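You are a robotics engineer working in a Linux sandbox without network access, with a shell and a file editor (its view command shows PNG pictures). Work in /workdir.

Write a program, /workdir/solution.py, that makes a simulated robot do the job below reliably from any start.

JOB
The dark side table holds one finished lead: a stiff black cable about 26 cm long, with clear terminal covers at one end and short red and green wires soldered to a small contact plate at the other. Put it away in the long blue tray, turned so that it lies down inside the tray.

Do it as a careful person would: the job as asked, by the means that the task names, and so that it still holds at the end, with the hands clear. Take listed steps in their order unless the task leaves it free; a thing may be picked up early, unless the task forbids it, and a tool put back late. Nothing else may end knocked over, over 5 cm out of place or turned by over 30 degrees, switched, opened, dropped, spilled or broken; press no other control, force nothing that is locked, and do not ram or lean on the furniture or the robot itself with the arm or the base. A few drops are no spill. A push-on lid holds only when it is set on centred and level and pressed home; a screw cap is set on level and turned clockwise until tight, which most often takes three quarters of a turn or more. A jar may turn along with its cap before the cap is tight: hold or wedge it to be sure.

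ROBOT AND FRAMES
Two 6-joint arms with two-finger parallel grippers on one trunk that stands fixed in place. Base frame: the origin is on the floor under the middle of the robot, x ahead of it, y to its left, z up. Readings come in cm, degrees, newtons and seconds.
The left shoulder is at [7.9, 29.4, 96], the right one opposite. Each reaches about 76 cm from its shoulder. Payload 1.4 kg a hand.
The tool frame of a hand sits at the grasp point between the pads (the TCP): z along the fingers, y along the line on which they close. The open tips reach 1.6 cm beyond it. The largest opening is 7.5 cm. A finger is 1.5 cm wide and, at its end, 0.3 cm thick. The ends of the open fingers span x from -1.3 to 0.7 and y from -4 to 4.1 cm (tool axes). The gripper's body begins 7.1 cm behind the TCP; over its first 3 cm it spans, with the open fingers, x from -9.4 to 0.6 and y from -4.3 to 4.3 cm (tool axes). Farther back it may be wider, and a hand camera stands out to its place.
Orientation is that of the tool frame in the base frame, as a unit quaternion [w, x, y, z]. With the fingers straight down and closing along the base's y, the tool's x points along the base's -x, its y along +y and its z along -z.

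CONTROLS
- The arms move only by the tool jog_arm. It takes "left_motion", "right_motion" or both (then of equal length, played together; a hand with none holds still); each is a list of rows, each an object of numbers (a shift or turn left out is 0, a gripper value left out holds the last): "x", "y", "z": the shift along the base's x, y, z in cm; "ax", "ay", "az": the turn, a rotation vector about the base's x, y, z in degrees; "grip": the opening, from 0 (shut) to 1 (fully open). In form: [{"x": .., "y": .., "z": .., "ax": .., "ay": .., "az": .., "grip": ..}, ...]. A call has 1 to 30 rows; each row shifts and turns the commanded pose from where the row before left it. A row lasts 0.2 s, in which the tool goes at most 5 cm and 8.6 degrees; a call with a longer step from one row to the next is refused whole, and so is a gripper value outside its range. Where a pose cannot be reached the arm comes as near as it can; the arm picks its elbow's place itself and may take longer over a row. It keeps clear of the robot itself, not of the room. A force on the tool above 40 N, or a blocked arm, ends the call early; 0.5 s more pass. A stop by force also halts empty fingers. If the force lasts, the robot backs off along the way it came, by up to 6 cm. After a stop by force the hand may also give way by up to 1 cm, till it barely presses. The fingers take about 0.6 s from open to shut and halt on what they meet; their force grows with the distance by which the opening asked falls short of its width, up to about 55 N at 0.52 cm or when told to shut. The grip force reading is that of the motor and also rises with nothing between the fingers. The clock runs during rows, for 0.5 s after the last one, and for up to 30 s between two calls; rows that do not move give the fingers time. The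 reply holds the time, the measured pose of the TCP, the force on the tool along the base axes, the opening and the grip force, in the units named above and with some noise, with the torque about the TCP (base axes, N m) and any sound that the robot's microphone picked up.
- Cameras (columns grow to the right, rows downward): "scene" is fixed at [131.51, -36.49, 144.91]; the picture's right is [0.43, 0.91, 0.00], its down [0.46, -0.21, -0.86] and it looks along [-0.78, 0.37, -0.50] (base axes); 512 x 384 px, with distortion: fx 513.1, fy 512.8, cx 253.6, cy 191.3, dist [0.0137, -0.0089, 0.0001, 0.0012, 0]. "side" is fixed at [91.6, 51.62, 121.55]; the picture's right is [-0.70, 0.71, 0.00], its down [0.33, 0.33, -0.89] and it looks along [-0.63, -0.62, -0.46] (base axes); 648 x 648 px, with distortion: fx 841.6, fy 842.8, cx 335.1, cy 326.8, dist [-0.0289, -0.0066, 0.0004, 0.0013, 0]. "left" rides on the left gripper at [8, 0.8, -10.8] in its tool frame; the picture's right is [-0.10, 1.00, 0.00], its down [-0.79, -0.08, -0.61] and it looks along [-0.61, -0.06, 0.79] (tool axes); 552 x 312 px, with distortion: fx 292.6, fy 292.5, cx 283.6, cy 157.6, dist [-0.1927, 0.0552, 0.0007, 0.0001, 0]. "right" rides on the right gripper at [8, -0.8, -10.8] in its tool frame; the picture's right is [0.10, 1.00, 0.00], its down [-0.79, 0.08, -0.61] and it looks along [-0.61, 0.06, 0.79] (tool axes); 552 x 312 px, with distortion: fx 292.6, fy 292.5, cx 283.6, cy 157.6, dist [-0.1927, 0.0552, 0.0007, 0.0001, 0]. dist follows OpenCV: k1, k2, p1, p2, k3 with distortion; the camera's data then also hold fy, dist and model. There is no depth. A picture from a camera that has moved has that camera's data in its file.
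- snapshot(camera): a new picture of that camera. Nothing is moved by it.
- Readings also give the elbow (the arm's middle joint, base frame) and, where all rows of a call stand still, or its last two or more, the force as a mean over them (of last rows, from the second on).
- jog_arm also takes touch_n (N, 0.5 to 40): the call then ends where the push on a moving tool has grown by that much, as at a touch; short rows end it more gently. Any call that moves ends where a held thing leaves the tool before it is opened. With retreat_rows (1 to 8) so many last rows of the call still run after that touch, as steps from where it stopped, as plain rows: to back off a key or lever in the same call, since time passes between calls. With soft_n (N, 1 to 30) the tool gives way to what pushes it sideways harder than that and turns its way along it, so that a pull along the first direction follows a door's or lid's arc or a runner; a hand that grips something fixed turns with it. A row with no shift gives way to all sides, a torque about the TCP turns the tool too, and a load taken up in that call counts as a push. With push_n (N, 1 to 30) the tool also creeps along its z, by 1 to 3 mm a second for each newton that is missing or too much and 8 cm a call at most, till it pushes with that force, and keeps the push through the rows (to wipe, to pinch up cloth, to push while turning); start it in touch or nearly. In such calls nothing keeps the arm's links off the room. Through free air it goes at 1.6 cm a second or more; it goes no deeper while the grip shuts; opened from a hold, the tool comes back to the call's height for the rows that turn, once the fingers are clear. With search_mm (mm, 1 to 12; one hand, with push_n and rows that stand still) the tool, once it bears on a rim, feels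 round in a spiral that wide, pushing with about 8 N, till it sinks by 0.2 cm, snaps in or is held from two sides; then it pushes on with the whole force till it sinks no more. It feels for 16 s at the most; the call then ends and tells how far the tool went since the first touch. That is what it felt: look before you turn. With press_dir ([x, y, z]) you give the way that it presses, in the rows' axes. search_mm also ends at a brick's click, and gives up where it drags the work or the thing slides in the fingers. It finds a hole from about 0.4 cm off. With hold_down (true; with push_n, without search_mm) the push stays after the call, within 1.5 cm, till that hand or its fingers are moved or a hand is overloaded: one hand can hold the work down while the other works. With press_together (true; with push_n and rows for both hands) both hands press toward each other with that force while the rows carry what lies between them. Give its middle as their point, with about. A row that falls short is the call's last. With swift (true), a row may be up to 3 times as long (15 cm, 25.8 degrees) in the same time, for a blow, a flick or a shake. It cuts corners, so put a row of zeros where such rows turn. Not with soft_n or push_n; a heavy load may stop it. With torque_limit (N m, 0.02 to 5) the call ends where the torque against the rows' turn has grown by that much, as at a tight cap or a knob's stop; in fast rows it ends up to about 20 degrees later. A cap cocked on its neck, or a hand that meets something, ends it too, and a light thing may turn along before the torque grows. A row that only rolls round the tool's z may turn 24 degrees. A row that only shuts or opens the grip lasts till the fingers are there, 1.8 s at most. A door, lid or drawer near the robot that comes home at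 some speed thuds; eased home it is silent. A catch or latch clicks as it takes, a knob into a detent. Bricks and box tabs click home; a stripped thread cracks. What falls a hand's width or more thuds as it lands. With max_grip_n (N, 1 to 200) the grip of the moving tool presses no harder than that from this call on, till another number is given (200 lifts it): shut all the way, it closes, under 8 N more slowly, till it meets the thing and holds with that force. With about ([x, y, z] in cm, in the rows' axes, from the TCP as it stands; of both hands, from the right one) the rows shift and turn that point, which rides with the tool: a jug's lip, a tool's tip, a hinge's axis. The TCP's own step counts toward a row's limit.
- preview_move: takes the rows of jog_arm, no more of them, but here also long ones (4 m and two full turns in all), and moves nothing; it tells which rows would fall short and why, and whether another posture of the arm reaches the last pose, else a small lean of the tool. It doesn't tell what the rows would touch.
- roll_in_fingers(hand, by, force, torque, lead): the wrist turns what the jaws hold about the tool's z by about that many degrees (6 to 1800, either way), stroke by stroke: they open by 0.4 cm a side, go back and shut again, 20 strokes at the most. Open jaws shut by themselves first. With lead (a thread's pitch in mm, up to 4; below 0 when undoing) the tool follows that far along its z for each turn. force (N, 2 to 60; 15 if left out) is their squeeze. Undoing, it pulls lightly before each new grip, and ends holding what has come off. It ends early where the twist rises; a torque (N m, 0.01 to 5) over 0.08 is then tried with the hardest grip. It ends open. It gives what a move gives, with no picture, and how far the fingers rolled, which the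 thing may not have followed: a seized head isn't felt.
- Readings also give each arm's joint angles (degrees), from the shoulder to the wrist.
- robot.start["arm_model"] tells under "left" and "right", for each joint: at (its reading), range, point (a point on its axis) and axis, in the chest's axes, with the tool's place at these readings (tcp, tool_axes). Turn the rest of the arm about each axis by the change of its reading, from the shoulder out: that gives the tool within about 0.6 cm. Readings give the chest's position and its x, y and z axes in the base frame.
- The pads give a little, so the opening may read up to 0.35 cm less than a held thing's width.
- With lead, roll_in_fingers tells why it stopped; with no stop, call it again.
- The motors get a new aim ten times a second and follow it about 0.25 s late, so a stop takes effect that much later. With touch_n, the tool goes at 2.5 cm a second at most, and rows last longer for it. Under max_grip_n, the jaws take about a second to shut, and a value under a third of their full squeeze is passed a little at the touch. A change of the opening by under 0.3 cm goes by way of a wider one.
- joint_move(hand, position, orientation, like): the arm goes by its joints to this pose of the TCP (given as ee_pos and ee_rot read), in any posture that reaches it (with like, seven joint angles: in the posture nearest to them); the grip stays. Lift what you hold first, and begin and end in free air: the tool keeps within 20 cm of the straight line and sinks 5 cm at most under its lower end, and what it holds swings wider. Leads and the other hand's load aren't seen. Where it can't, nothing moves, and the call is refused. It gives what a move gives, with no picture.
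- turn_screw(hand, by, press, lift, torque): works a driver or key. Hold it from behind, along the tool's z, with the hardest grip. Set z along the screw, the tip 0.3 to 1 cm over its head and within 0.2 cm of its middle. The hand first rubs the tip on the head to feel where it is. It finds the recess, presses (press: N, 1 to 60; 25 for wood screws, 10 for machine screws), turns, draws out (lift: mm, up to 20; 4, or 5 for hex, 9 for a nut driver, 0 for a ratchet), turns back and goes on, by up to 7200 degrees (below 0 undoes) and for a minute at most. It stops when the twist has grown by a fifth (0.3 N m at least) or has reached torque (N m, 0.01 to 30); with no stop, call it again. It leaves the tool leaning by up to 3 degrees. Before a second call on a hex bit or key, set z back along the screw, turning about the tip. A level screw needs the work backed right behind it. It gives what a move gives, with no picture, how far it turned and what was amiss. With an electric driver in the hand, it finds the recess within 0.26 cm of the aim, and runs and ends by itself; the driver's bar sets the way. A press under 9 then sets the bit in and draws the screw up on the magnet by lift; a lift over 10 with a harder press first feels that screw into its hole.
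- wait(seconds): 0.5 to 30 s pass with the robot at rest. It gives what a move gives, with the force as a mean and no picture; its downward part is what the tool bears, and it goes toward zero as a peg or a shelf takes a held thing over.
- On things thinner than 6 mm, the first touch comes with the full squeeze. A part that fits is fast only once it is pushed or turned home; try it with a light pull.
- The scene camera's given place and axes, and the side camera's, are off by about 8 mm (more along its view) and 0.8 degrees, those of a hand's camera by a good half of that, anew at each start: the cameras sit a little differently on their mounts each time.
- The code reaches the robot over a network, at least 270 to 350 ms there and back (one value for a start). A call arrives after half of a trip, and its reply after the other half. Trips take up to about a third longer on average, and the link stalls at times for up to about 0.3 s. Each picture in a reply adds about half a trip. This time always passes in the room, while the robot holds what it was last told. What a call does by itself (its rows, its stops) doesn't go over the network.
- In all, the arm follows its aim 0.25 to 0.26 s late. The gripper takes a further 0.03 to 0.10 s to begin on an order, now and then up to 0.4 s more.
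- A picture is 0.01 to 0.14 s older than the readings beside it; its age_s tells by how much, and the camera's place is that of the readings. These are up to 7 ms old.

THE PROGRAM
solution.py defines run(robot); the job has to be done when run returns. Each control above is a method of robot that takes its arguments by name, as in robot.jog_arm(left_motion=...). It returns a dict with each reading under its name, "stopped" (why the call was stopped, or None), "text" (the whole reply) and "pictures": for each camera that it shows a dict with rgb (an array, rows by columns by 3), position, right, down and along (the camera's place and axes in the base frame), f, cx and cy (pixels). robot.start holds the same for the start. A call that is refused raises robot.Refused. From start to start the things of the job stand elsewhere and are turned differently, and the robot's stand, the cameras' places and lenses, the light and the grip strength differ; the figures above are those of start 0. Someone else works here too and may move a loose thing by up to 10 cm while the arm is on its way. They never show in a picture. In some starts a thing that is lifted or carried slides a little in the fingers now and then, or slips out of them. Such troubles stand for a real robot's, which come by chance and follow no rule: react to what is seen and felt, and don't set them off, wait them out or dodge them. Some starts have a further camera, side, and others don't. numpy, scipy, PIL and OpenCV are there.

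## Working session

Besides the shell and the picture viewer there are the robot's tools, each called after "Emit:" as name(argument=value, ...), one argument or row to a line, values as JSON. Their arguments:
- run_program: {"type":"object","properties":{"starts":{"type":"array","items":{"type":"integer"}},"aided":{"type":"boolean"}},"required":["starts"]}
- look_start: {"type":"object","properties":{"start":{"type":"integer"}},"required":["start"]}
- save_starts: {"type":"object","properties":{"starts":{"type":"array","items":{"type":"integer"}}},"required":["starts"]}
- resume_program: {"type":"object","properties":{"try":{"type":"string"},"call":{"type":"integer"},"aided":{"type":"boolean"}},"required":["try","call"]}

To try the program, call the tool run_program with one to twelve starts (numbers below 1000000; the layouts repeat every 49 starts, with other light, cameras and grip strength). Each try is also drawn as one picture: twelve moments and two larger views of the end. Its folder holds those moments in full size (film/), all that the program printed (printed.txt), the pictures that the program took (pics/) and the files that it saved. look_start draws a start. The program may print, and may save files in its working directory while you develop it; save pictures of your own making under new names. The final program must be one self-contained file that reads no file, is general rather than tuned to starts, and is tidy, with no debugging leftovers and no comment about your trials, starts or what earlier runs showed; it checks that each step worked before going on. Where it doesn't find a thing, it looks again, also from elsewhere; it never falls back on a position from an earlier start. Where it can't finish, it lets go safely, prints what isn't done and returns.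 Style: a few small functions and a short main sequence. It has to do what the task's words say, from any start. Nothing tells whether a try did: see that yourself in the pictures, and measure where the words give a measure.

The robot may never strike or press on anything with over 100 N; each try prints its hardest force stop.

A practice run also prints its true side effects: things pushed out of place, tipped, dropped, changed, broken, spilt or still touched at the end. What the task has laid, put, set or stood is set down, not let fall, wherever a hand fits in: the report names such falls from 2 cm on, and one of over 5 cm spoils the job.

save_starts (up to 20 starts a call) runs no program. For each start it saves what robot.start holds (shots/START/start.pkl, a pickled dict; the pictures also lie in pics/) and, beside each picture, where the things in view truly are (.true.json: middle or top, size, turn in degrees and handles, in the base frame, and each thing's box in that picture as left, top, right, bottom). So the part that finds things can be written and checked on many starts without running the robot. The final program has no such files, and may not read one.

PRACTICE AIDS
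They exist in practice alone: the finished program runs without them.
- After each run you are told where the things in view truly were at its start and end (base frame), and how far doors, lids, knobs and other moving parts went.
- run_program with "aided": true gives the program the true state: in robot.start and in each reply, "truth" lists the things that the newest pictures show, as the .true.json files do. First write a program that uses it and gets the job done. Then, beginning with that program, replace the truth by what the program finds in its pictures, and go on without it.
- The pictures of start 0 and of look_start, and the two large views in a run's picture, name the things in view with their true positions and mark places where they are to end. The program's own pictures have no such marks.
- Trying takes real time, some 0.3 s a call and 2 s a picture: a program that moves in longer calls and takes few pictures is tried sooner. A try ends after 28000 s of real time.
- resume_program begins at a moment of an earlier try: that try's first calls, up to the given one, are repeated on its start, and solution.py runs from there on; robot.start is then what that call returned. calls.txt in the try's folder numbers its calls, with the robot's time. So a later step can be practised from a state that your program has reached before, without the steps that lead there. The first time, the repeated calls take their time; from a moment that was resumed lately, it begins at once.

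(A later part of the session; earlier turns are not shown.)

Emit:
run_program(
  starts=[11,12,13,14,15,16,17,18,19,20,21,22],
  aided=true,
)

```text
start 11: the program ran to its end; ended at 114 s after 65 calls; force stops 0; side effects: none; picture: runs/007_start11/film.png
truly, at the start (base frame, cm): soldered lead middle [42.3, 4.5, 77.2], turned -107.0 degrees; done tray top [59.4, -9.0, 76.4], turned -126.0 degrees; spare notched contact plate middle [45.5, -41.0, 85.7], turned -135.0 degrees; rubber grommet middle [40.5, -45.9, 85.5], turned -135.0 degrees; top left small parts cabinet drawer middle [53.2, -39.5, 87.0], slid to 0.0 (shut 0.0, open 12.5); top second small parts cabinet drawer middle [48.6, -44.0, 87.0], slid to 0.0 (shut 0.0, open 12.5); spare notched contact plate middle [48.4, -43.8, 85.7], turned -110.0 degrees; rubber grommet middle [43.4, -47.1, 85.5], turned -135.0 degrees; blue finished-work tray middle [59.4, -9.0, 78.0], turned -126.0 degrees; top third small parts cabinet drawer middle [44.1, -48.6, 87.0], slid to 0.0 (shut 0.0, open 12.5); second left small parts cabinet drawer middle [53.2, -39.5, 79.7], slid to 0.0 (shut 0.0, open 12.5); second second small parts cabinet drawer middle [48.6, -44.0, 79.7], slid to 0.0 (shut 0.0, open 12.5); rubber grommet middle [44.5, -49.9, 85.5], turned -135.0 degrees; sponge middle [31.8, -31.8, 63.6]; top right small parts cabinet drawer middle [39.5, -53.2, 87.0], slid to 0.0 (shut 0.0, open 12.5); second third small parts cabinet drawer middle [44.1, -48.6, 79.7], slid to 0.0 (shut 0.0, open 12.5)
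truly, at the end (base frame, cm): soldered lead middle [59.6, -7.9, 77.6], turned -132.0 degrees; done tray top [59.5, -8.9, 76.4], turned -126.0 degrees; rubber grommet middle [40.5, -45.9, 85.5], turned -135.0 degrees; rubber grommet middle [43.4, -47.1, 85.5], turned -135.0 degrees; top second small parts cabinet drawer middle [48.6, -44.0, 87.0], slid to 0.0 (shut 0.0, open 12.5); top third small parts cabinet drawer middle [44.1, -48.6, 87.0], slid to 0.0 (shut 0.0, open 12.5); top left small parts cabinet drawer middle [53.2, -39.5, 87.0], slid to 0.0 (shut 0.0, open 12.5); top right small parts cabinet drawer middle [39.5, -53.2, 87.0], slid to 0.0 (shut 0.0, open 12.5); second second small parts cabinet drawer middle [48.6, -44.0, 79.7], slid to 0.0 (shut 0.0, open 12.5); second third small parts cabinet drawer middle [44.1, -48.6, 79.7], slid to 0.0 (shut 0.0, open 12.5); second left small parts cabinet drawer middle [53.2, -39.5, 79.7], slid to 0.0 (shut 0.0, open 12.5); second right small parts cabinet drawer middle [39.5, -53.2, 79.7], slid to 0.0 (shut 0.0, open 12.5); sponge middle [31.8, -31.8, 63.6]; third second small parts cabinet drawer middle [48.6, -44.0, 72.4], slid to 0.0 (shut 0.0, open 12.5); third third small parts cabinet drawer middle [44.1, -48.6, 72.4], slid to 0.0 (shut 0.0, open 12.5); third left small parts cabinet drawer middle [53.2, -39.5, 72.4], slid to 0.0 (shut 0.0, open 12.5)
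truly, parts that move: top left small parts cabinet drawer slides from 0 (shut) to 125 (open) mm: 0 at the start, 0 to 0 on the way, 0 at the end; top second small parts cabinet drawer slides from 0 (shut) to 125 (open) mm: 0 at the start, 0 to 0 on the way, 0 at the end; top third small parts cabinet drawer slides from 0 (shut) to 125 (open) mm: 0 at the start, 0 to 0 on the way, 0 at the end; second left small parts cabinet drawer slides from 0 (shut) to 125 (open) mm: 0 at the start, 0 to 0 on the way, 0 at the end; second second small parts cabinet drawer slides from 0 (shut) to 125 (open) mm: 0 at the start, 0 to 0 on the way, 0 at the end; top right small parts cabinet drawer slides from 0 (shut) to 125 (open) mm: 0 at the start, 0 to 0 on the way, 0 at the end; second third small parts cabinet drawer slides from 0 (shut) to 125 (open) mm: 0 at the start, 0 to 0 on the way, 0 at the end; third left small parts cabinet drawer slides from 0 (shut) to 125 (open) mm: 0 at the start, 0 to 0 on the way, 0 at the end
The lead lies in the tray.

start 12: the program ran to its end; ended at 55 s after 34 calls; force stops 0; side effects: none; picture: runs/007_start12/film.png
truly, at the start (base frame, cm): soldered lead middle [42.4, -9.4, 77.2], turned 19.0 degrees; done tray top [55.5, -12.4, 76.4], turned -135.0 degrees; spare notched contact plate middle [38.4, -41.0, 85.7], turned -135.0 degrees; top left small parts cabinet drawer middle [46.1, -39.5, 87.0], slid to 0.0 (shut 0.0, open 12.5); top second small parts cabinet drawer middle [41.5, -44.0, 87.0], slid to 0.0 (shut 0.0, open 12.5); spare notched contact plate middle [41.3, -43.8, 85.7], turned -110.0 degrees; second left small parts cabinet drawer middle [46.1, -39.5, 79.7], slid to 0.0 (shut 0.0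, open 12.5); blue finished-work tray middle [55.5, -12.4, 78.0], turned -135.0 degrees; second second small parts cabinet drawer middle [41.5, -44.0, 79.7], slid to 0.0 (shut 0.0, open 12.5); top third small parts cabinet drawer middle [37.0, -48.6, 87.0], slid to 0.0 (shut 0.0, open 12.5); third left small parts cabinet drawer middle [46.1, -39.5, 72.4], slid to 0.0 (shut 0.0, open 12.5); second third small parts cabinet drawer middle [37.0, -48.6, 79.7], slid to 0.0 (shut 0.0, open 12.5); third second small parts cabinet drawer middle [41.5, -44.0, 72.4], slid to 0.0 (shut 0.0, open 12.5); top right small parts cabinet drawer middle [32.4, -53.2, 87.0], slid to 0.0 (shut 0.0, open 12.5); sponge middle [24.7, -31.8, 63.6]; second right small parts cabinet drawer middle [32.4, -53.2, 79.7], slid to 0.0 (shut 0.0, open 12.5)
truly, at the end (base frame, cm): soldered lead middle [54.3, -14.1, 77.6], turned 45.0 degrees; done tray top [55.0, -12.0, 76.4], turned -135.0 degrees; spare notched contact plate middle [38.4, -41.0, 85.7], turned -135.0 degrees; rubber grommet middle [33.5, -45.9, 85.5], turned -135.0 degrees; top left small parts cabinet drawer middle [46.1, -39.5, 87.0], slid to 0.0 (shut 0.0, open 12.5); top second small parts cabinet drawer middle [41.5, -44.0, 87.0], slid to 0.0 (shut 0.0, open 12.5); spare notched contact plate middle [41.3, -43.8, 85.7], turned -110.0 degrees; rubber grommet middle [36.3, -47.1, 85.5], turned -135.0 degrees; top third small parts cabinet drawer middle [37.0, -48.6, 87.0], slid to 0.0 (shut 0.0, open 12.5); top right small parts cabinet drawer middle [32.4, -53.2, 87.0], slid to 0.0 (shut 0.0, open 12.5); second left small parts cabinet drawer middle [46.1, -39.5, 79.7], slid to 0.0 (shut 0.0, open 12.5); second second small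 parts cabinet drawer middle [41.5, -44.0, 79.7], slid to 0.0 (shut 0.0, open 12.5); second third small parts cabinet drawer middle [37.0, -48.6, 79.7], slid to 0.0 (shut 0.0, open 12.5); second right small parts cabinet drawer middle [32.4, -53.2, 79.7], slid to 0.0 (shut 0.0, open 12.5); third left small parts cabinet drawer middle [46.1, -39.5, 72.4], slid to 0.0 (shut 0.0, open 12.5); third second small parts cabinet drawer middle [41.5, -44.0, 72.4], slid to 0.0 (shut 0.0, open 12.5)
truly, parts that move: top left small parts cabinet drawer slides from 0 (shut) to 125 (open) mm: 0 at the start, 0 to 0 on the way, 0 at the end; top second small parts cabinet drawer slides from 0 (shut) to 125 (open) mm: 0 at the start, 0 to 0 on the way, 0 at the end; second left small parts cabinet drawer slides from 0 (shut) to 125 (open) mm: 0 at the start, 0 to 0 on the way, 0 at the end; second second small parts cabinet drawer slides from 0 (shut) to 125 (open) mm: 0 at the start, 0 to 0 on the way, 0 at the end; top third small parts cabinet drawer slides from 0 (shut) to 125 (open) mm: 0 at the start, 0 to 0 on the way, 0 at the end; third left small parts cabinet drawer slides from 0 (shut) to 125 (open) mm: 0 at the start, 0 to 0 on the way, 0 at the end; second third small parts cabinet drawer slides from 0 (shut) to 125 (open) mm: 0 at the start, 0 to 0 on the way, 0 at the end; third second small parts cabinet drawer slides from 0 (shut) to 125 (open) mm: 0 at the start, 0 to 0 on the way, 0 at the end
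The lead lies in the tray.

start 13: the program ran to its end; ended at 64 s after 36 calls; force stops 0; side effects: none; picture: runs/007_start13/film.png
truly, at the start (base frame, cm): soldered lead middle [41.2, 9.0, 77.2], turned -130.0 degrees; done tray top [63.2, -9.0, 76.4], turned -119.0 degrees; spare notched contact plate middle [49.1, -37.4, 85.7], turned -135.0 degrees; rubber grommet middle [44.1, -42.4, 85.5], turned -135.0 degrees; rubber grommet middle [46.9, -43.5, 85.5], turned -135.0 degrees; top second small parts cabinet drawer middle [52.1, -40.5, 87.0], slid to 0.0 (shut 0.0, open 12.5); spare notched contact plate middle [51.9, -40.2, 85.7], turned -110.0 degrees; top third small parts cabinet drawer middle [47.6, -45.1, 87.0], slid to 0.0 (shut 0.0, open 12.5); rubber grommet middle [48.0, -46.4, 85.5], turned -135.0 degrees; top right small parts cabinet drawer middle [43.0, -49.6, 87.0], slid to 0.0 (shut 0.0, open 12.5); sponge middle [35.4, -28.3, 63.6]; second second small parts cabinet drawer middle [52.1, -40.5, 79.7], slid to 0.0 (shut 0.0, open 12.5); second left small parts cabinet drawer middle [56.7, -35.9, 79.7], slid to 0.0 (shut 0.0, open 12.5); second third small parts cabinet drawer middle [47.6, -45.1, 79.7], slid to 0.0 (shut 0.0, open 12.5); blue finished-work tray middle [63.2, -9.0, 78.0], turned -119.0 degrees; second right small parts cabinet drawer middle [43.0, -49.6, 79.7], slid to 0.0 (shut 0.0, open 12.5)
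truly, at the end (base frame, cm): soldered lead middle [62.6, -8.8, 77.6], turned -123.0 degrees; done tray top [63.4, -8.8, 76.4], turned -119.0 degrees; rubber grommet middle [44.1, -42.4, 85.5], turned -135.0 degrees; rubber grommet middle [46.9, -43.5, 85.5], turned -135.0 degrees; top third small parts cabinet drawer middle [47.6, -45.1, 87.0], slid to 0.0 (shut 0.0, open 12.5); top right small parts cabinet drawer middle [43.0, -49.6, 87.0], slid to 0.0 (shut 0.0, open 12.5); top second small parts cabinet drawer middle [52.1, -40.5, 87.0], slid to 0.0 (shut 0.0, open 12.5); top left small parts cabinet drawer middle [56.7, -35.9, 87.0], slid to 0.0 (shut 0.0, open 12.5); second third small parts cabinet drawer middle [47.6, -45.1, 79.7], slid to 0.0 (shut 0.0, open 12.5); second right small parts cabinet drawer middle [43.0, -49.6, 79.7], slid to 0.0 (shut 0.0, open 12.5); second second small parts cabinet drawer middle [52.1, -40.5, 79.7], slid to 0.0 (shut 0.0, open 12.5); second left small parts cabinet drawer middle [56.7, -35.9, 79.7], slid to 0.0 (shut 0.0, open 12.5); sponge middle [35.4, -28.3, 63.6]; third third small parts cabinet drawer middle [47.6, -45.1, 72.4], slid to 0.0 (shut 0.0, open 12.5); third right small parts cabinet drawer middle [43.0, -49.6, 72.4], slid to 0.0 (shut 0.0, open 12.5); third second small parts cabinet drawer middle [52.1, -40.5, 72.4], slid to 0.0 (shut 0.0, open 12.5)
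truly, parts that move: top second small parts cabinet drawer slides from 0 (shut) to 125 (open) mm: 0 at the start, 0 to 0 on the way, 0 at the end; top third small parts cabinet drawer slides from 0 (shut) to 125 (open) mm: 0 at the start, 0 to 0 on the way, 0 at the end; top right small parts cabinet drawer slides from 0 (shut) to 125 (open) mm: 0 at the start, 0 to 0 on the way, 0 at the end; second second small parts cabinet drawer slides from 0 (shut) to 125 (open) mm: 0 at the start, 0 to 0 on the way, 0 at the end; second left small parts cabinet drawer slides from 0 (shut) to 125 (open) mm: 0 at the start, 0 to 0 on the way, 0 at the end; second third small parts cabinet drawer slides from 0 (shut) to 125 (open) mm: 0 at the start, 0 to 0 on the way, 0 at the end; second right small parts cabinet drawer slides from 0 (shut) to 125 (open) mm: 0 at the start, 0 to 0 on the way, 0 at the end; top drawer slides from 0 (shut) to 315 (open) mm: 0 at the start, 0 to 0 on the way, 0 at the end
The lead lies in the tray.

start 14: the program ran to its end; ended at 59 s after 34 calls; force stops 0; side effects: none; picture: runs/007_start14/film.png
truly, at the start (base frame, cm): soldered lead middle [45.2, 10.9, 77.2], turned -154.0 degrees; done tray top [60.6, -9.7, 76.4], turned 65.0 degrees; spare notched contact plate middle [49.1, -37.4, 85.7], turned -135.0 degrees; blue finished-work tray middle [60.6, -9.7, 78.0], turned 65.0 degrees; rubber grommet middle [44.1, -42.4, 85.5], turned -135.0 degrees; top left small parts cabinet drawer middle [56.7, -35.9, 87.0], slid to 0.0 (shut 0.0, open 12.5); sponge middle [35.4, -28.3, 63.6]; top second small parts cabinet drawer middle [52.1, -40.5, 87.0], slid to 0.0 (shut 0.0, open 12.5); spare notched contact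 plate middle [51.9, -40.3, 85.7], turned -110.0 degrees; rubber grommet middle [46.9, -43.5, 85.5], turned -135.0 degrees; top third small parts cabinet drawer middle [47.6, -45.1, 87.0], slid to 0.0 (shut 0.0, open 12.5); second left small parts cabinet drawer middle [56.7, -35.9, 79.7], slid to 0.0 (shut 0.0, open 12.5); second second small parts cabinet drawer middle [52.1, -40.5, 79.7], slid to 0.0 (shut 0.0, open 12.5); spare notched contact plate middle [54.7, -43.1, 85.7], turned -85.0 degrees; second third small parts cabinet drawer middle [47.6, -45.1, 79.7], slid to 0.0 (shut 0.0, open 12.5); top right small parts cabinet drawer middle [43.0, -49.6, 87.0], slid to 0.0 (shut 0.0, open 12.5)
truly, at the end (base frame, cm): soldered lead middle [59.5, -10.0, 77.6], turned -123.0 degrees; done tray top [60.7, -9.6, 76.4], turned 65.0 degrees; rubber grommet middle [44.1, -42.4, 85.5], turned -135.0 degrees; rubber grommet middle [46.9, -43.5, 85.5], turned -135.0 degrees; top third small parts cabinet drawer middle [47.6, -45.1, 87.0], slid to 0.0 (shut 0.0, open 12.5); top right small parts cabinet drawer middle [43.0, -49.6, 87.0], slid to 0.0 (shut 0.0, open 12.5); top second small parts cabinet drawer middle [52.1, -40.5, 87.0], slid to 0.0 (shut 0.0, open 12.5); top left small parts cabinet drawer middle [56.7, -35.9, 87.0], slid to 0.0 (shut 0.0, open 12.5); second third small parts cabinet drawer middle [47.6, -45.1, 79.7], slid to 0.0 (shut 0.0, open 12.5); second right small parts cabinet drawer middle [43.0, -49.6, 79.7], slid to 0.0 (shut 0.0, open 12.5); second second small parts cabinet drawer middle [52.1, -40.5, 79.7], slid to 0.0 (shut 0.0, open 12.5); sponge middle [35.4, -28.3, 63.6]; second left small parts cabinet drawer middle [56.7, -35.9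, 79.7], slid to 0.0 (shut 0.0, open 12.5); third third small parts cabinet drawer middle [47.6, -45.1, 72.4], slid to 0.0 (shut 0.0, open 12.5); third right small parts cabinet drawer middle [43.0, -49.6, 72.4], slid to 0.0 (shut 0.0, open 12.5); third second small parts cabinet drawer middle [52.1, -40.5, 72.4], slid to 0.0 (shut 0.0, open 12.5)
truly, parts that move: top left small parts cabinet drawer slides from 0 (shut) to 125 (open) mm: 0 at the start, 0 to 0 on the way, 0 at the end; top second small parts cabinet drawer slides from 0 (shut) to 125 (open) mm: 0 at the start, 0 to 0 on the way, 0 at the end; top third small parts cabinet drawer slides from 0 (shut) to 125 (open) mm: 0 at the start, 0 to 0 on the way, 0 at the end; second left small parts cabinet drawer slides from 0 (shut) to 125 (open) mm: 0 at the start, 0 to 0 on the way, 0 at the end; second second small parts cabinet drawer slides from 0 (shut) to 125 (open) mm: 0 at the start, 0 to 0 on the way, 0 at the end; second third small parts cabinet drawer slides from 0 (shut) to 125 (open) mm: 0 at the start, 0 to 0 on the way, 0 at the end; top right small parts cabinet drawer slides from 0 (shut) to 125 (open) mm: 0 at the start, 0 to 0 on the way, 0 at the end; kitchen scale tare button slides from 0 (shut) to 2 (open) mm: -0 at the start, -0 to -0 on the way, -0 at the end
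The lead lies in the tray.

start 15: the program ran to its end; ended at 58 s after 34 calls; force stops 0; side effects: none; picture: runs/007_start15/film.png
truly, at the start (base frame, cm): soldered lead middle [35.8, 10.3, 76.8], turned -167.0 degrees; done tray top [57.3, -10.2, 76.4], turned -128.0 degrees; spare notched contact plate middle [42.0, -37.4, 85.7], turned -135.0 degrees; top left small parts cabinet drawer middle [49.6, -35.9, 87.0], slid to 0.0 (shut 0.0, open 12.5); blue finished-work tray middle [57.3, -10.2, 78.0], turned -128.0 degrees; top second small parts cabinet drawer middle [45.1, -40.5, 87.0], slid to 0.0 (shut 0.0, open 12.5); spare notched contact plate middle [44.8, -40.3, 85.7], turned -110.0 degrees; second left small parts cabinet drawer middle [49.6, -35.9, 79.7], slid to 0.0 (shut 0.0, open 12.5); top third small parts cabinet drawer middle [40.5, -45.1, 87.0], slid to 0.0 (shut 0.0, open 12.5); second second small parts cabinet drawer middle [45.1, -40.5, 79.7], slid to 0.0 (shut 0.0, open 12.5); sponge middle [28.3, -28.3, 63.6]; spare notched contact plate middle [47.6, -43.1, 85.7], turned -85.0 degrees; second third small parts cabinet drawer middle [40.5, -45.1, 79.7], slid to 0.0 (shut 0.0, open 12.5); third left small parts cabinet drawer middle [49.6, -35.9, 72.4], slid to 0.0 (shut 0.0, open 12.5); top right small parts cabinet drawer middle [35.9, -49.6, 87.0], slid to 0.0 (shut 0.0, open 12.5); third second small parts cabinet drawer middle [45.1, -40.5, 72.4], slid to 0.0 (shut 0.0, open 12.5)
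truly, at the end (base frame, cm): soldered lead middle [55.9, -10.6, 77.6], turned -137.0 degrees; done tray top [57.2, -10.2, 76.4], turned -128.0 degrees; spare notched contact plate middle [42.0, -37.4, 85.7], turned -135.0 degrees; rubber grommet middle [37.0, -42.4, 85.5], turned -135.0 degrees; rubber grommet middle [39.8, -43.5, 85.5], turned -135.0 degrees; top second small parts cabinet drawer middle [45.1, -40.5, 87.0], slid to 0.0 (shut 0.0, open 12.5); top third small parts cabinet drawer middle [40.5, -45.1, 87.0], slid to 0.0 (shut 0.0, open 12.5); top left small parts cabinet drawer middle [49.6, -35.9, 87.0], slid to 0.0 (shut 0.0, open 12.5); top right small parts cabinet drawer middle [35.9, -49.6, 87.0], slid to 0.0 (shut 0.0, open 12.5); second second small parts cabinet drawer middle [45.1, -40.5, 79.7], slid to 0.0 (shut 0.0, open 12.5); second third small parts cabinet drawer middle [40.5, -45.1, 79.7], slid to 0.0 (shut 0.0, open 12.5); second left small parts cabinet drawer middle [49.6, -35.9, 79.7], slid to 0.0 (shut 0.0, open 12.5); second right small parts cabinet drawer middle [35.9, -49.6, 79.7], slid to 0.0 (shut 0.0, open 12.5); sponge middle [28.3, -28.3, 63.6]; third second small parts cabinet drawer middle [45.1, -40.5, 72.4], slid to 0.0 (shut 0.0, open 12.5); third third small parts cabinet drawer middle [40.5, -45.1, 72.4], slid to 0.0 (shut 0.0, open 12.5)
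truly, parts that move: top left small parts cabinet drawer slides from 0 (shut) to 125 (open) mm: 0 at the start, 0 to 0 on the way, 0 at the end; top second small parts cabinet drawer slides from 0 (shut) to 125 (open) mm: 0 at the start, 0 to 0 on the way, 0 at the end; second left small parts cabinet drawer slides from 0 (shut) to 125 (open) mm: 0 at the start, 0 to 0 on the way, 0 at the end; top third small parts cabinet drawer slides from 0 (shut) to 125 (open) mm: 0 at the start, 0 to 0 on the way, 0 at the end; second second small parts cabinet drawer slides from 0 (shut) to 125 (open) mm: 0 at the start, 0 to 0 on the way, 0 at the end; second third small parts cabinet drawer slides from 0 (shut) to 125 (open) mm: 0 at the start, 0 to 0 on the way, 0 at the end; third left small parts cabinet drawer slides from 0 (shut) to 125 (open) mm: 0 at the start, 0 to 0 on the way, 0 at the end; top right small parts cabinet drawer slides from 0 (shut) to 125 (open) mm: 0 at the start, 0 to 0 on the way, 0 at the end
The lead lies in the tray.

start 16: the program ran to its end; ended at 124 s after 64 calls; force stops 0; side effects: none; picture: runs/007_start16/film.png
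truly, at the start (base frame, cm): soldered lead middle [50.7, 16.8, 77.1], turned -38.0 degrees; done tray top [66.1, -1.8, 76.4], turned -135.0 degrees; spare notched contact plate middle [49.1, -30.4, 85.7], turned -135.0 degrees; rubber grommet middle [44.1, -35.3, 85.5], turned -135.0 degrees; rubber grommet middle [46.9, -36.5, 85.5], turned -135.0 degrees; top second small parts cabinet drawer middle [52.1, -33.4, 87.0], slid to 0.0 (shut 0.0, open 12.5); spare notched contact plate middle [51.9, -33.2, 85.7], turned -110.0 degrees; top third small parts cabinet drawer middle [47.6, -38.0, 87.0], slid to 0.0 (shut 0.0, open 12.5); top left small parts cabinet drawer middle [56.7, -28.9, 87.0], slid to 0.0 (shut 0.0, open 12.5); top right small parts cabinet drawer middle [43.0, -42.6, 87.0], slid to 0.0 (shut 0.0, open 12.5); rubber grommet middle [48.0, -39.3, 85.5], turned -135.0 degrees; sponge middle [35.4, -21.2, 63.6]; second second small parts cabinet drawer middle [52.1, -33.4, 79.7], slid to 0.0 (shut 0.0, open 12.5); second third small parts cabinet drawer middle [47.6, -38.0, 79.7], slid to 0.0 (shut 0.0, open 12.5); second left small parts cabinet drawer middle [56.7, -28.9, 79.7], slid to 0.0 (shut 0.0, open 12.5); second right small parts cabinet drawer middle [43.0, -42.6, 79.7], slid to 0.0 (shut 0.0, open 12.5)
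truly, at the end (base frame, cm): soldered lead middle [65.7, -3.7, 77.6], turned 42.0 degrees; done tray top [65.7, -1.4, 76.4], turned -136.0 degrees; spare notched contact plate middle [49.1, -30.4, 85.7], turned -135.0 degrees; top right small parts cabinet drawer middle [43.0, -42.6, 87.0], slid to 0.0 (shut 0.0, open 12.5); top third small parts cabinet drawer middle [47.6, -38.0, 87.0], slid to 0.0 (shut 0.0, open 12.5); top second small parts cabinet drawer middle [52.1, -33.4, 87.0], slid to 0.0 (shut 0.0, open 12.5); second right small parts cabinet drawer middle [43.0, -42.6, 79.7], slid to 0.0 (shut 0.0, open 12.5); second third small parts cabinet drawer middle [47.6, -38.0, 79.7], slid to 0.0 (shut 0.0, open 12.5); top left small parts cabinet drawer middle [56.7, -28.9, 87.0], slid to 0.0 (shut 0.0, open 12.5); second second small parts cabinet drawer middle [52.1, -33.4, 79.7], slid to 0.0 (shut 0.0, open 12.5); second left small parts cabinet drawer middle [56.7, -28.9, 79.7], slid to 0.0 (shut 0.0, open 12.5); third right small parts cabinet drawer middle [43.0, -42.6, 72.4], slid to 0.0 (shut 0.0, open 12.5); third third small parts cabinet drawer middle [47.6, -38.0, 72.4], slid to 0.0 (shut 0.0, open 12.5); sponge middle [35.4, -21.2, 63.6]; third second small parts cabinet drawer middle [52.1, -33.4, 72.4], slid to 0.0 (shut 0.0, open 12.5); third left small parts cabinet drawer middle [56.7, -28.9, 72.4], slid to 0.0 (shut 0.0, open 12.5)
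truly, parts that move: top second small parts cabinet drawer slides from 0 (shut) to 125 (open) mm: 0 at the start, 0 to 0 on the way, 0 at the end; top third small parts cabinet drawer slides from 0 (shut) to 125 (open) mm: 0 at the start, 0 to 0 on the way, 0 at the end; top left small parts cabinet drawer slides from 0 (shut) to 125 (open) mm: 0 at the start, 0 to 0 on the way, 0 at the end; top right small parts cabinet drawer slides from 0 (shut) to 125 (open) mm: 0 at the start, 0 to 0 on the way, 0 at the end; second second small parts cabinet drawer slides from 0 (shut) to 125 (open) mm: 0 at the start, 0 to 0 on the way, 0 at the end; second third small parts cabinet drawer slides from 0 (shut) to 125 (open) mm: 0 at the start, 0 to 0 on the way, 0 at the end; second left small parts cabinet drawer slides from 0 (shut) to 125 (open) mm: 0 at the start, 0 to 0 on the way, 0 at the end; second right small parts cabinet drawer slides from 0 (shut) to 125 (open) mm: 0 at the start, 0 to 0 on the way, 0 at the end
The lead lies in the tray.

start 17: the program ran to its end; ended at 57 s after 35 calls; force stops 0; side effects: none; picture: runs/007_start17/film.png
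truly, at the start (base frame, cm): soldered lead middle [41.1, -0.1, 77.2], turned 39.0 degrees; done tray top [58.2, -16.1, 76.4], turned 50.0 degrees; spare notched contact plate middle [42.0, -44.5, 85.7], turned -135.0 degrees; top left small parts cabinet drawer middle [49.6, -43.0, 87.0], slid to 0.0 (shut 0.0, open 12.5); rubber grommet middle [37.0, -49.5, 85.5], turned -135.0 degrees; top second small parts cabinet drawer middle [45.1, -47.6, 87.0], slid to 0.0 (shut 0.0, open 12.5); spare notched contact plate middle [44.8, -47.3, 85.7], turned -110.0 degrees; rubber grommet middle [39.8, -50.6, 85.5], turned -135.0 degrees; second left small parts cabinet drawer middle [49.6, -43.0, 79.7], slid to 0.0 (shut 0.0, open 12.5); top third small parts cabinet drawer middle [40.5, -52.1, 87.0], slid to 0.0 (shut 0.0, open 12.5); second second small parts cabinet drawer middle [45.1, -47.6, 79.7], slid to 0.0 (shut 0.0, open 12.5); blue finished-work tray middle [58.2, -16.1, 78.0], turned 50.0 degrees; second third small parts cabinet drawer middle [40.5, -52.1, 79.7], slid to 0.0 (shut 0.0, open 12.5); sponge middle [28.3, -35.4, 63.6]; top right small parts cabinet drawer middle [35.9, -56.7, 87.0], slid to 0.0 (shut 0.0, open 12.5); third left small parts cabinet drawer middle [49.6, -43.0, 72.4], slid to 0.0 (shut 0.0, open 12.5)
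truly, at the end (base frame, cm): soldered lead middle [57.0, -19.6, 77.6], turned 45.0 degrees; done tray top [58.1, -16.3, 76.4], turned 49.0 degrees; spare notched contact plate middle [42.0, -44.5, 85.7], turned -135.0 degrees; rubber grommet middle [37.0, -49.5, 85.5], turned -135.0 degrees; top left small parts cabinet drawer middle [49.6, -43.0, 87.0], slid to 0.0 (shut 0.0, open 12.5); top second small parts cabinet drawer middle [45.1, -47.6, 87.0], slid to 0.0 (shut 0.0, open 12.5); spare notched contact plate middle [44.8, -47.3, 85.7], turned -110.0 degrees; rubber grommet middle [39.8, -50.6, 85.5], turned -135.0 degrees; top third small parts cabinet drawer middle [40.5, -52.1, 87.0], slid to 0.0 (shut 0.0, open 12.5); top right small parts cabinet drawer middle [35.9, -56.7, 87.0], slid to 0.0 (shut 0.0, open 12.5); second left small parts cabinet drawer middle [49.6, -43.0, 79.7], slid to 0.0 (shut 0.0, open 12.5); second second small parts cabinet drawer middle [45.1, -47.6, 79.7], slid to 0.0 (shut 0.0, open 12.5); second third small parts cabinet drawer middle [40.5, -52.1, 79.7], slid to 0.0 (shut 0.0, open 12.5); sponge middle [28.3, -35.4, 63.6]; second right small parts cabinet drawer middle [35.9, -56.7, 79.7], slid to 0.0 (shut 0.0, open 12.5); blue finished-work tray middle [58.1, -16.3, 78.0], turned 49.0 degrees
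truly, parts that move: top left small parts cabinet drawer slides from 0 (shut) to 125 (open) mm: 0 at the start, 0 to 0 on the way, 0 at the end; top second small parts cabinet drawer slides from 0 (shut) to 125 (open) mm: 0 at the start, 0 to 0 on the way, 0 at the end; second left small parts cabinet drawer slides from 0 (shut) to 125 (open) mm: 0 at the start, 0 to 0 on the way, 0 at the end; top third small parts cabinet drawer slides from 0 (shut) to 125 (open) mm: 0 at the start, 0 to 0 on the way, 0 at the end; second second small parts cabinet drawer slides from 0 (shut) to 125 (open) mm: 0 at the start, 0 to 0 on the way, 0 at the end; second third small parts cabinet drawer slides from 0 (shut) to 125 (open) mm: 0 at the start, 0 to 0 on the way, 0 at the end; top right small parts cabinet drawer slides from 0 (shut) to 125 (open) mm: 0 at the start, 0 to 0 on the way, 0 at the end; third left small parts cabinet drawer slides from 0 (shut) to 125 (open) mm: 0 at the start, 0 to 0 on the way, 0 at the end
The lead lies in the tray.

start 18: the program ran to its end; ended at 63 s after 39 calls; force stops 0; side effects: none; picture: runs/007_start18/film.png
truly, at the start (base frame, cm): soldered lead middle [38.0, 8.7, 77.1], turned -124.0 degrees; done tray top [54.9, -1.2, 76.4], turned 33.0 degrees; rubber grommet middle [40.5, -38.9, 85.5], turned -135.0 degrees; top left small parts cabinet drawer middle [53.2, -32.4, 87.0], slid to 0.0 (shut 0.0, open 12.5); top second small parts cabinet drawer middle [48.6, -37.0, 87.0], slid to 0.0 (shut 0.0, open 12.5); rubber grommet middle [43.4, -40.0, 85.5], turned -135.0 degrees; top third small parts cabinet drawer middle [44.1, -41.5, 87.0], slid to 0.0 (shut 0.0, open 12.5); blue finished-work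 tray middle [54.9, -1.2, 78.0], turned 33.0 degrees; second left small parts cabinet drawer middle [53.2, -32.4, 79.7], slid to 0.0 (shut 0.0, open 12.5); second second small parts cabinet drawer middle [48.6, -37.0, 79.7], slid to 0.0 (shut 0.0, open 12.5); rubber grommet middle [44.5, -42.8, 85.5], turned -135.0 degrees; sponge middle [31.8, -24.7, 63.6]; top right small parts cabinet drawer middle [39.5, -46.1, 87.0], slid to 0.0 (shut 0.0, open 12.5); second third small parts cabinet drawer middle [44.1, -41.5, 79.7], slid to 0.0 (shut 0.0, open 12.5); second right small parts cabinet drawer middle [39.5, -46.1, 79.7], slid to 0.0 (shut 0.0, open 12.5); third left small parts cabinet drawer middle [53.2, -32.4, 72.4], slid to 0.0 (shut 0.0, open 12.5)
truly, at the end (base frame, cm): soldered lead middle [55.1, 0.4, 77.6], turned -157.0 degrees; done tray top [54.9, -1.2, 76.4], turned 33.0 degrees; spare notched contact plate middle [45.5, -33.9, 85.7], turned -135.0 degrees; top third small parts cabinet drawer middle [44.1, -41.5, 87.0], slid to 0.0 (shut 0.0, open 12.5); top right small parts cabinet drawer middle [39.5, -46.1, 87.0], slid to 0.0 (shut 0.0, open 12.5); top second small parts cabinet drawer middle [48.6, -37.0, 87.0], slid to 0.0 (shut 0.0, open 12.5); spare notched contact plate middle [48.4, -36.7, 85.7], turned -110.0 degrees; top left small parts cabinet drawer middle [53.2, -32.4, 87.0], slid to 0.0 (shut 0.0, open 12.5); second third small parts cabinet drawer middle [44.1, -41.5, 79.7], slid to 0.0 (shut 0.0, open 12.5); second right small parts cabinet drawer middle [39.5, -46.1, 79.7], slid to 0.0 (shut 0.0, open 12.5); second second small parts cabinet drawer middle [48.6, -37.0, 79.7], slid to 0.0 (shut 0.0, open 12.5); second left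 small parts cabinet drawer middle [53.2, -32.4, 79.7], slid to 0.0 (shut 0.0, open 12.5); sponge middle [31.8, -24.7, 63.6]; third third small parts cabinet drawer middle [44.1, -41.5, 72.4], slid to 0.0 (shut 0.0, open 12.5); third right small parts cabinet drawer middle [39.5, -46.1, 72.4], slid to 0.0 (shut 0.0, open 12.5); third second small parts cabinet drawer middle [48.6, -37.0, 72.4], slid to 0.0 (shut 0.0, open 12.5)
truly, parts that move: top left small parts cabinet drawer slides from 0 (shut) to 125 (open) mm: 0 at the start, 0 to 0 on the way, 0 at the end; top second small parts cabinet drawer slides from 0 (shut) to 125 (open) mm: 0 at the start, 0 to 0 on the way, 0 at the end; top third small parts cabinet drawer slides from 0 (shut) to 125 (open) mm: 0 at the start, 0 to 0 on the way, 0 at the end; second left small parts cabinet drawer slides from 0 (shut) to 125 (open) mm: 0 at the start, 0 to 0 on the way, 0 at the end; second second small parts cabinet drawer slides from 0 (shut) to 125 (open) mm: 0 at the start, 0 to 0 on the way, 0 at the end; top right small parts cabinet drawer slides from 0 (shut) to 125 (open) mm: 0 at the start, 0 to 0 on the way, 0 at the end; second third small parts cabinet drawer slides from 0 (shut) to 125 (open) mm: 0 at the start, 0 to 0 on the way, 0 at the end; second right small parts cabinet drawer slides from 0 (shut) to 125 (open) mm: 0 at the start, 0 to 0 on the way, 0 at the end
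The lead lies in the tray.

start 19: the program ran to its end; ended at 138 s after 79 calls; force stops 0; side effects: none; picture: runs/007_start19/film.png
truly, at the start (base frame, cm): soldered lead middle [45.4, 5.2, 77.2], turned 48.0 degrees; done tray top [62.5, -10.9, 76.4], turned 61.0 degrees; spare notched contact plate middle [49.1, -37.4, 85.7], turned -135.0 degrees; rubber grommet middle [44.1, -42.4, 85.5], turned -135.0 degrees; rubber grommet middle [46.9, -43.5, 85.5], turned -135.0 degrees; top second small parts cabinet drawer middle [52.1, -40.5, 87.0], slid to 0.0 (shut 0.0, open 12.5); spare notched contact plate middle [51.9, -40.3, 85.7], turned -110.0 degrees; top left small parts cabinet drawer middle [56.7, -35.9, 87.0], slid to 0.0 (shut 0.0, open 12.5); top third small parts cabinet drawer middle [47.6, -45.1, 87.0], slid to 0.0 (shut 0.0, open 12.5); sponge middle [35.4, -28.3, 63.6]; rubber grommet middle [48.0, -46.4, 85.5], turned -135.0 degrees; second second small parts cabinet drawer middle [52.1, -40.5, 79.7], slid to 0.0 (shut 0.0, open 12.5); top right small parts cabinet drawer middle [43.0, -49.6, 87.0], slid to 0.0 (shut 0.0, open 12.5); second left small parts cabinet drawer middle [56.7, -35.9, 79.7], slid to 0.0 (shut 0.0, open 12.5); second third small parts cabinet drawer middle [47.6, -45.1, 79.7], slid to 0.0 (shut 0.0, open 12.5); blue finished-work tray middle [62.5, -10.9, 78.0], turned 61.0 degrees
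truly, at the end (base frame, cm): soldered lead middle [59.5, -11.5, 77.7], turned 73.0 degrees; done tray top [62.5, -10.9, 76.4], turned 61.0 degrees; rubber grommet middle [44.1, -42.4, 85.5], turned -135.0 degrees; spare notched contact plate middle [49.1, -37.4, 85.7], turned -135.0 degrees; rubber grommet middle [46.9, -43.5, 85.5], turned -135.0 degrees; top third small parts cabinet drawer middle [47.6, -45.1, 87.0], slid to 0.0 (shut 0.0, open 12.5); top right small parts cabinet drawer middle [43.0, -49.6, 87.0], slid to 0.0 (shut 0.0, open 12.5); top second small parts cabinet drawer middle [52.1, -40.5, 87.0], slid to 0.0 (shut 0.0, open 12.5); top left small parts cabinet drawer middle [56.7, -35.9, 87.0], slid to 0.0 (shut 0.0, open 12.5); second third small parts cabinet drawer middle [47.6, -45.1, 79.7], slid to 0.0 (shut 0.0, open 12.5); second right small parts cabinet drawer middle [43.0, -49.6, 79.7], slid to 0.0 (shut 0.0, open 12.5); second second small parts cabinet drawer middle [52.1, -40.5, 79.7], slid to 0.0 (shut 0.0, open 12.5); second left small parts cabinet drawer middle [56.7, -35.9, 79.7], slid to 0.0 (shut 0.0, open 12.5); sponge middle [35.4, -28.3, 63.6]; third third small parts cabinet drawer middle [47.6, -45.1, 72.4], slid to 0.0 (shut 0.0, open 12.5); third right small parts cabinet drawer middle [43.0, -49.6, 72.4], slid to 0.0 (shut 0.0, open 12.5)
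truly, parts that move: top second small parts cabinet drawer slides from 0 (shut) to 125 (open) mm: 0 at the start, 0 to 0 on the way, 0 at the end; top left small parts cabinet drawer slides from 0 (shut) to 125 (open) mm: 0 at the start, 0 to 0 on the way, 0 at the end; top third small parts cabinet drawer slides from 0 (shut) to 125 (open) mm: 0 at the start, 0 to 0 on the way, 0 at the end; second second small parts cabinet drawer slides from 0 (shut) to 125 (open) mm: 0 at the start, 0 to 0 on the way, 0 at the end; top right small parts cabinet drawer slides from 0 (shut) to 125 (open) mm: 0 at the start, 0 to 0 on the way, 0 at the end; second left small parts cabinet drawer slides from 0 (shut) to 125 (open) mm: 0 at the start, 0 to 0 on the way, 0 at the end; second third small parts cabinet drawer slides from 0 (shut) to 125 (open) mm: 0 at the start, 0 to 0 on the way, 0 at the end; third left small parts cabinet drawer slides from 0 (shut) to 125 (open) mm: 0 at the start, 0 to 0 on the way, 0 at the end
Not done: the lead does not lie in the tray.

start 20: the program ran to its end; ended at 65 s after 36 calls; force stops 0; side effects: none; picture: runs/007_start20/film.png
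truly, at the start (base frame, cm): soldered lead middle [46.2, 5.9, 76.9], turned 157.0 degrees; done tray top [59.3, -15.9, 76.4], turned 39.0 degrees; spare notched contact plate middle [45.5, -41.0, 85.7], turned -135.0 degrees; rubber grommet middle [40.5, -45.9, 85.5], turned -135.0 degrees; top left small parts cabinet drawer middle [53.2, -39.5, 87.0], slid to 0.0 (shut 0.0, open 12.5); top second small parts cabinet drawer middle [48.6, -44.0, 87.0], slid to 0.0 (shut 0.0, open 12.5); spare notched contact plate middle [48.4, -43.8, 85.7], turned -110.0 degrees; rubber grommet middle [43.4, -47.1, 85.5], turned -135.0 degrees; top third small parts cabinet drawer middle [44.1, -48.6, 87.0], slid to 0.0 (shut 0.0, open 12.5); blue finished-work tray middle [59.3, -15.9, 78.0], turned 39.0 degrees; second left small parts cabinet drawer middle [53.2, -39.5, 79.7], slid to 0.0 (shut 0.0, open 12.5); rubber grommet middle [44.5, -49.9, 85.5], turned -135.0 degrees; second second small parts cabinet drawer middle [48.6, -44.0, 79.7], slid to 0.0 (shut 0.0, open 12.5); top right small parts cabinet drawer middle [39.5, -53.2, 87.0], slid to 0.0 (shut 0.0, open 12.5); sponge middle [31.8, -31.8, 63.6]; second third small parts cabinet drawer middle [44.1, -48.6, 79.7], slid to 0.0 (shut 0.0, open 12.5)
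truly, at the end (base frame, cm): soldered lead middle [58.7, -15.1, 77.6], turned -148.0 degrees; done tray top [59.5, -15.8, 76.4], turned 39.0 degrees; spare notched contact plate middle [45.5, -41.0, 85.7], turned -135.0 degrees; rubber grommet middle [40.5, -45.9, 85.5], turned -135.0 degrees; rubber grommet middle [43.4, -47.1, 85.5], turned -135.0 degrees; top second small parts cabinet drawer middle [48.6, -44.0, 87.0], slid to 0.0 (shut 0.0, open 12.5); top third small parts cabinet drawer middle [44.1, -48.6, 87.0], slid to 0.0 (shut 0.0, open 12.5); spare notched contact plate middle [48.4, -43.8, 85.7], turned -110.0 degrees; top left small parts cabinet drawer middle [53.2, -39.5, 87.0], slid to 0.0 (shut 0.0, open 12.5); top right small parts cabinet drawer middle [39.5, -53.2, 87.0], slid to 0.0 (shut 0.0, open 12.5); second second small parts cabinet drawer middle [48.6, -44.0, 79.7], slid to 0.0 (shut 0.0, open 12.5); second third small parts cabinet drawer middle [44.1, -48.6, 79.7], slid to 0.0 (shut 0.0, open 12.5); second left small parts cabinet drawer middle [53.2, -39.5, 79.7], slid to 0.0 (shut 0.0, open 12.5); second right small parts cabinet drawer middle [39.5, -53.2, 79.7], slid to 0.0 (shut 0.0, open 12.5); sponge middle [31.8, -31.8, 63.6]; third second small parts cabinet drawer middle [48.6, -44.0, 72.4], slid to 0.0 (shut 0.0, open 12.5)
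truly, parts that move: top left small parts cabinet drawer slides from 0 (shut) to 125 (open) mm: 0 at the start, 0 to 0 on the way, 0 at the end; top second small parts cabinet drawer slides from 0 (shut) to 125 (open) mm: 0 at the start, 0 to 0 on the way, 0 at the end; top third small parts cabinet drawer slides from 0 (shut) to 125 (open) mm: 0 at the start, 0 to 0 on the way, 0 at the end; second left small parts cabinet drawer slides from 0 (shut) to 125 (open) mm: 0 at the start, 0 to 0 on the way, 0 at the end; second second small parts cabinet drawer slides from 0 (shut) to 125 (open) mm: 0 at the start, 0 to 0 on the way, 0 at the end; top right small parts cabinet drawer slides from 0 (shut) to 125 (open) mm: 0 at the start, 0 to 0 on the way, 0 at the end; second third small parts cabinet drawer slides from 0 (shut) to 125 (open) mm: 0 at the start, 0 to 0 on the way, 0 at the end; kitchen scale tare button slides from 0 (shut) to 2 (open) mm: -0 at the start, -0 to -0 on the way, -0 at the end
The lead lies in the tray.

start 21: the program ran to its end; ended at 76 s after 40 calls; force stops 0; side effects: none; picture: runs/007_start21/film.png
truly, at the start (base frame, cm): soldered lead middle [49.9, 8.6, 77.2], turned -128.0 degrees; done tray top [61.0, -3.3, 76.4], turned -138.0 degrees; spare notched contact plate middle [49.1, -37.4, 85.7], turned -135.0 degrees; blue finished-work tray middle [61.0, -3.3, 78.0], turned -138.0 degrees; sponge middle [35.4, -28.3, 63.6]; top left small parts cabinet drawer middle [56.7, -35.9, 87.0], slid to 0.0 (shut 0.0, open 12.5); top second small parts cabinet drawer middle [52.1, -40.5, 87.0], slid to 0.0 (shut 0.0, open 12.5); spare notched contact plate middle [51.9, -40.3, 85.7], turned -110.0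 degrees; second left small parts cabinet drawer middle [56.7, -35.9, 79.7], slid to 0.0 (shut 0.0, open 12.5); top third small parts cabinet drawer middle [47.6, -45.1, 87.0], slid to 0.0 (shut 0.0, open 12.5); second second small parts cabinet drawer middle [52.1, -40.5, 79.7], slid to 0.0 (shut 0.0, open 12.5); spare notched contact plate middle [54.7, -43.1, 85.7], turned -85.0 degrees; second third small parts cabinet drawer middle [47.6, -45.1, 79.7], slid to 0.0 (shut 0.0, open 12.5); third left small parts cabinet drawer middle [56.7, -35.9, 72.4], slid to 0.0 (shut 0.0, open 12.5); third second small parts cabinet drawer middle [52.1, -40.5, 72.4], slid to 0.0 (shut 0.0, open 12.5); second right small parts cabinet drawer middle [43.0, -49.6, 79.7], slid to 0.0 (shut 0.0, open 12.5)
truly, at the end (base frame, cm): soldered lead middle [60.0, -3.0, 77.6], turned -142.0 degrees; done tray top [60.9, -3.3, 76.4], turned -138.0 degrees; rubber grommet middle [44.1, -42.4, 85.5], turned -135.0 degrees; top third small parts cabinet drawer middle [47.6, -45.1, 87.0], slid to 0.0 (shut 0.0, open 12.5); top second small parts cabinet drawer middle [52.1, -40.5, 87.0], slid to 0.0 (shut 0.0, open 12.5); top right small parts cabinet drawer middle [43.0, -49.6, 87.0], slid to 0.0 (shut 0.0, open 12.5); top left small parts cabinet drawer middle [56.7, -35.9, 87.0], slid to 0.0 (shut 0.0, open 12.5); second third small parts cabinet drawer middle [47.6, -45.1, 79.7], slid to 0.0 (shut 0.0, open 12.5); second second small parts cabinet drawer middle [52.1, -40.5, 79.7], slid to 0.0 (shut 0.0, open 12.5); second right small parts cabinet drawer middle [43.0, -49.6, 79.7], slid to 0.0 (shut 0.0, open 12.5); sponge middle [35.4, -28.3, 63.6]; second left small parts cabinet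 drawer middle [56.7, -35.9, 79.7], slid to 0.0 (shut 0.0, open 12.5); third third small parts cabinet drawer middle [47.6, -45.1, 72.4], slid to 0.0 (shut 0.0, open 12.5); third second small parts cabinet drawer middle [52.1, -40.5, 72.4], slid to 0.0 (shut 0.0, open 12.5); third right small parts cabinet drawer middle [43.0, -49.6, 72.4], slid to 0.0 (shut 0.0, open 12.5); third left small parts cabinet drawer middle [56.7, -35.9, 72.4], slid to 0.0 (shut 0.0, open 12.5)
truly, parts that move: top left small parts cabinet drawer slides from 0 (shut) to 125 (open) mm: 0 at the start, 0 to 0 on the way, 0 at the end; top second small parts cabinet drawer slides from 0 (shut) to 125 (open) mm: 0 at the start, 0 to 0 on the way, 0 at the end; second left small parts cabinet drawer slides from 0 (shut) to 125 (open) mm: 0 at the start, 0 to 0 on the way, 0 at the end; top third small parts cabinet drawer slides from 0 (shut) to 125 (open) mm: 0 at the start, 0 to 0 on the way, 0 at the end; second second small parts cabinet drawer slides from 0 (shut) to 125 (open) mm: 0 at the start, 0 to 0 on the way, 0 at the end; second third small parts cabinet drawer slides from 0 (shut) to 125 (open) mm: 0 at the start, 0 to 0 on the way, 0 at the end; third left small parts cabinet drawer slides from 0 (shut) to 125 (open) mm: 0 at the start, 0 to 0 on the way, 0 at the end; third second small parts cabinet drawer slides from 0 (shut) to 125 (open) mm: 0 at the start, 0 to 0 on the way, 0 at the end
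The lead lies in the tray.

start 22: the program ran to its end; ended at 60 s after 34 calls; force stops 0; side effects: none; picture: runs/007_start22/film.png
truly, at the start (base frame, cm): soldered lead middle [42.8, -2.3, 77.2], turned 77.0 degrees; done tray top [57.3, -21.0, 76.4], turned 43.0 degrees; spare notched contact plate middle [42.0, -44.5, 85.7], turned -135.0 degrees; rubber grommet middle [37.0, -49.5, 85.5], turned -135.0 degrees; top left small parts cabinet drawer middle [49.6, -43.0, 87.0], slid to 0.0 (shut 0.0, open 12.5); top second small parts cabinet drawer middle [45.1, -47.6, 87.0], slid to 0.0 (shut 0.0, open 12.5); spare notched contact plate middle [44.8, -47.3, 85.7], turned -110.0 degrees; rubber grommet middle [39.8, -50.6, 85.5], turned -135.0 degrees; top third small parts cabinet drawer middle [40.5, -52.1, 87.0], slid to 0.0 (shut 0.0, open 12.5); second left small parts cabinet drawer middle [49.6, -43.0, 79.7], slid to 0.0 (shut 0.0, open 12.5); second second small parts cabinet drawer middle [45.1, -47.6, 79.7], slid to 0.0 (shut 0.0, open 12.5); rubber grommet middle [41.0, -53.4, 85.5], turned -135.0 degrees; top right small parts cabinet drawer middle [35.9, -56.7, 87.0], slid to 0.0 (shut 0.0, open 12.5); second third small parts cabinet drawer middle [40.5, -52.1, 79.7], slid to 0.0 (shut 0.0, open 12.5); blue finished-work tray middle [57.3, -21.0, 78.0], turned 43.0 degrees; sponge middle [28.3, -35.4, 63.6]
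truly, at the end (base frame, cm): soldered lead middle [57.1, -22.5, 77.6], turned 40.0 degrees; done tray top [57.3, -21.0, 76.4], turned 43.0 degrees; spare notched contact plate middle [42.0, -44.5, 85.7], turned -135.0 degrees; rubber grommet middle [37.0, -49.5, 85.5], turned -135.0 degrees; top left small parts cabinet drawer middle [49.6, -43.0, 87.0], slid to 0.0 (shut 0.0, open 12.5); top second small parts cabinet drawer middle [45.1, -47.6, 87.0], slid to 0.0 (shut 0.0, open 12.5); spare notched contact plate middle [44.8, -47.3, 85.7], turned -110.0 degrees; rubber grommet middle [39.8, -50.6, 85.5], turned -135.0 degrees; top third small parts cabinet drawer middle [40.5, -52.1, 87.0], slid to 0.0 (shut 0.0, open 12.5); top right small parts cabinet drawer middle [35.9, -56.7, 87.0], slid to 0.0 (shut 0.0, open 12.5); second left small parts cabinet drawer middle [49.6, -43.0, 79.7], slid to 0.0 (shut 0.0, open 12.5); second second small parts cabinet drawer middle [45.1, -47.6, 79.7], slid to 0.0 (shut 0.0, open 12.5); second third small parts cabinet drawer middle [40.5, -52.1, 79.7], slid to 0.0 (shut 0.0, open 12.5); sponge middle [28.3, -35.4, 63.6]; blue finished-work tray middle [57.3, -21.0, 78.0], turned 43.0 degrees; second right small parts cabinet drawer middle [35.9, -56.7, 79.7], slid to 0.0 (shut 0.0, open 12.5)
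truly, parts that move: top left small parts cabinet drawer slides from 0 (shut) to 125 (open) mm: 0 at the start, 0 to 0 on the way, 0 at the end; top second small parts cabinet drawer slides from 0 (shut) to 125 (open) mm: 0 at the start, 0 to 0 on the way, 0 at the end; top third small parts cabinet drawer slides from 0 (shut) to 125 (open) mm: 0 at the start, 0 to 0 on the way, 0 at the end; second left small parts cabinet drawer slides from 0 (shut) to 125 (open) mm: 0 at the start, 0 to 0 on the way, 0 at the end; second second small parts cabinet drawer slides from 0 (shut) to 125 (open) mm: 0 at the start, 0 to 0 on the way, 0 at the end; top right small parts cabinet drawer slides from 0 (shut) to 125 (open) mm: 0 at the start, 0 to 0 on the way, 0 at the end; second third small parts cabinet drawer slides from 0 (shut) to 125 (open) mm: 0 at the start, 0 to 0 on the way, 0 at the end; third left small parts cabinet drawer slides from 0 (shut) to 125 (open) mm: 0 at the start, 0 to 0 on the way, 0 at the end
The lead lies in the tray.
```

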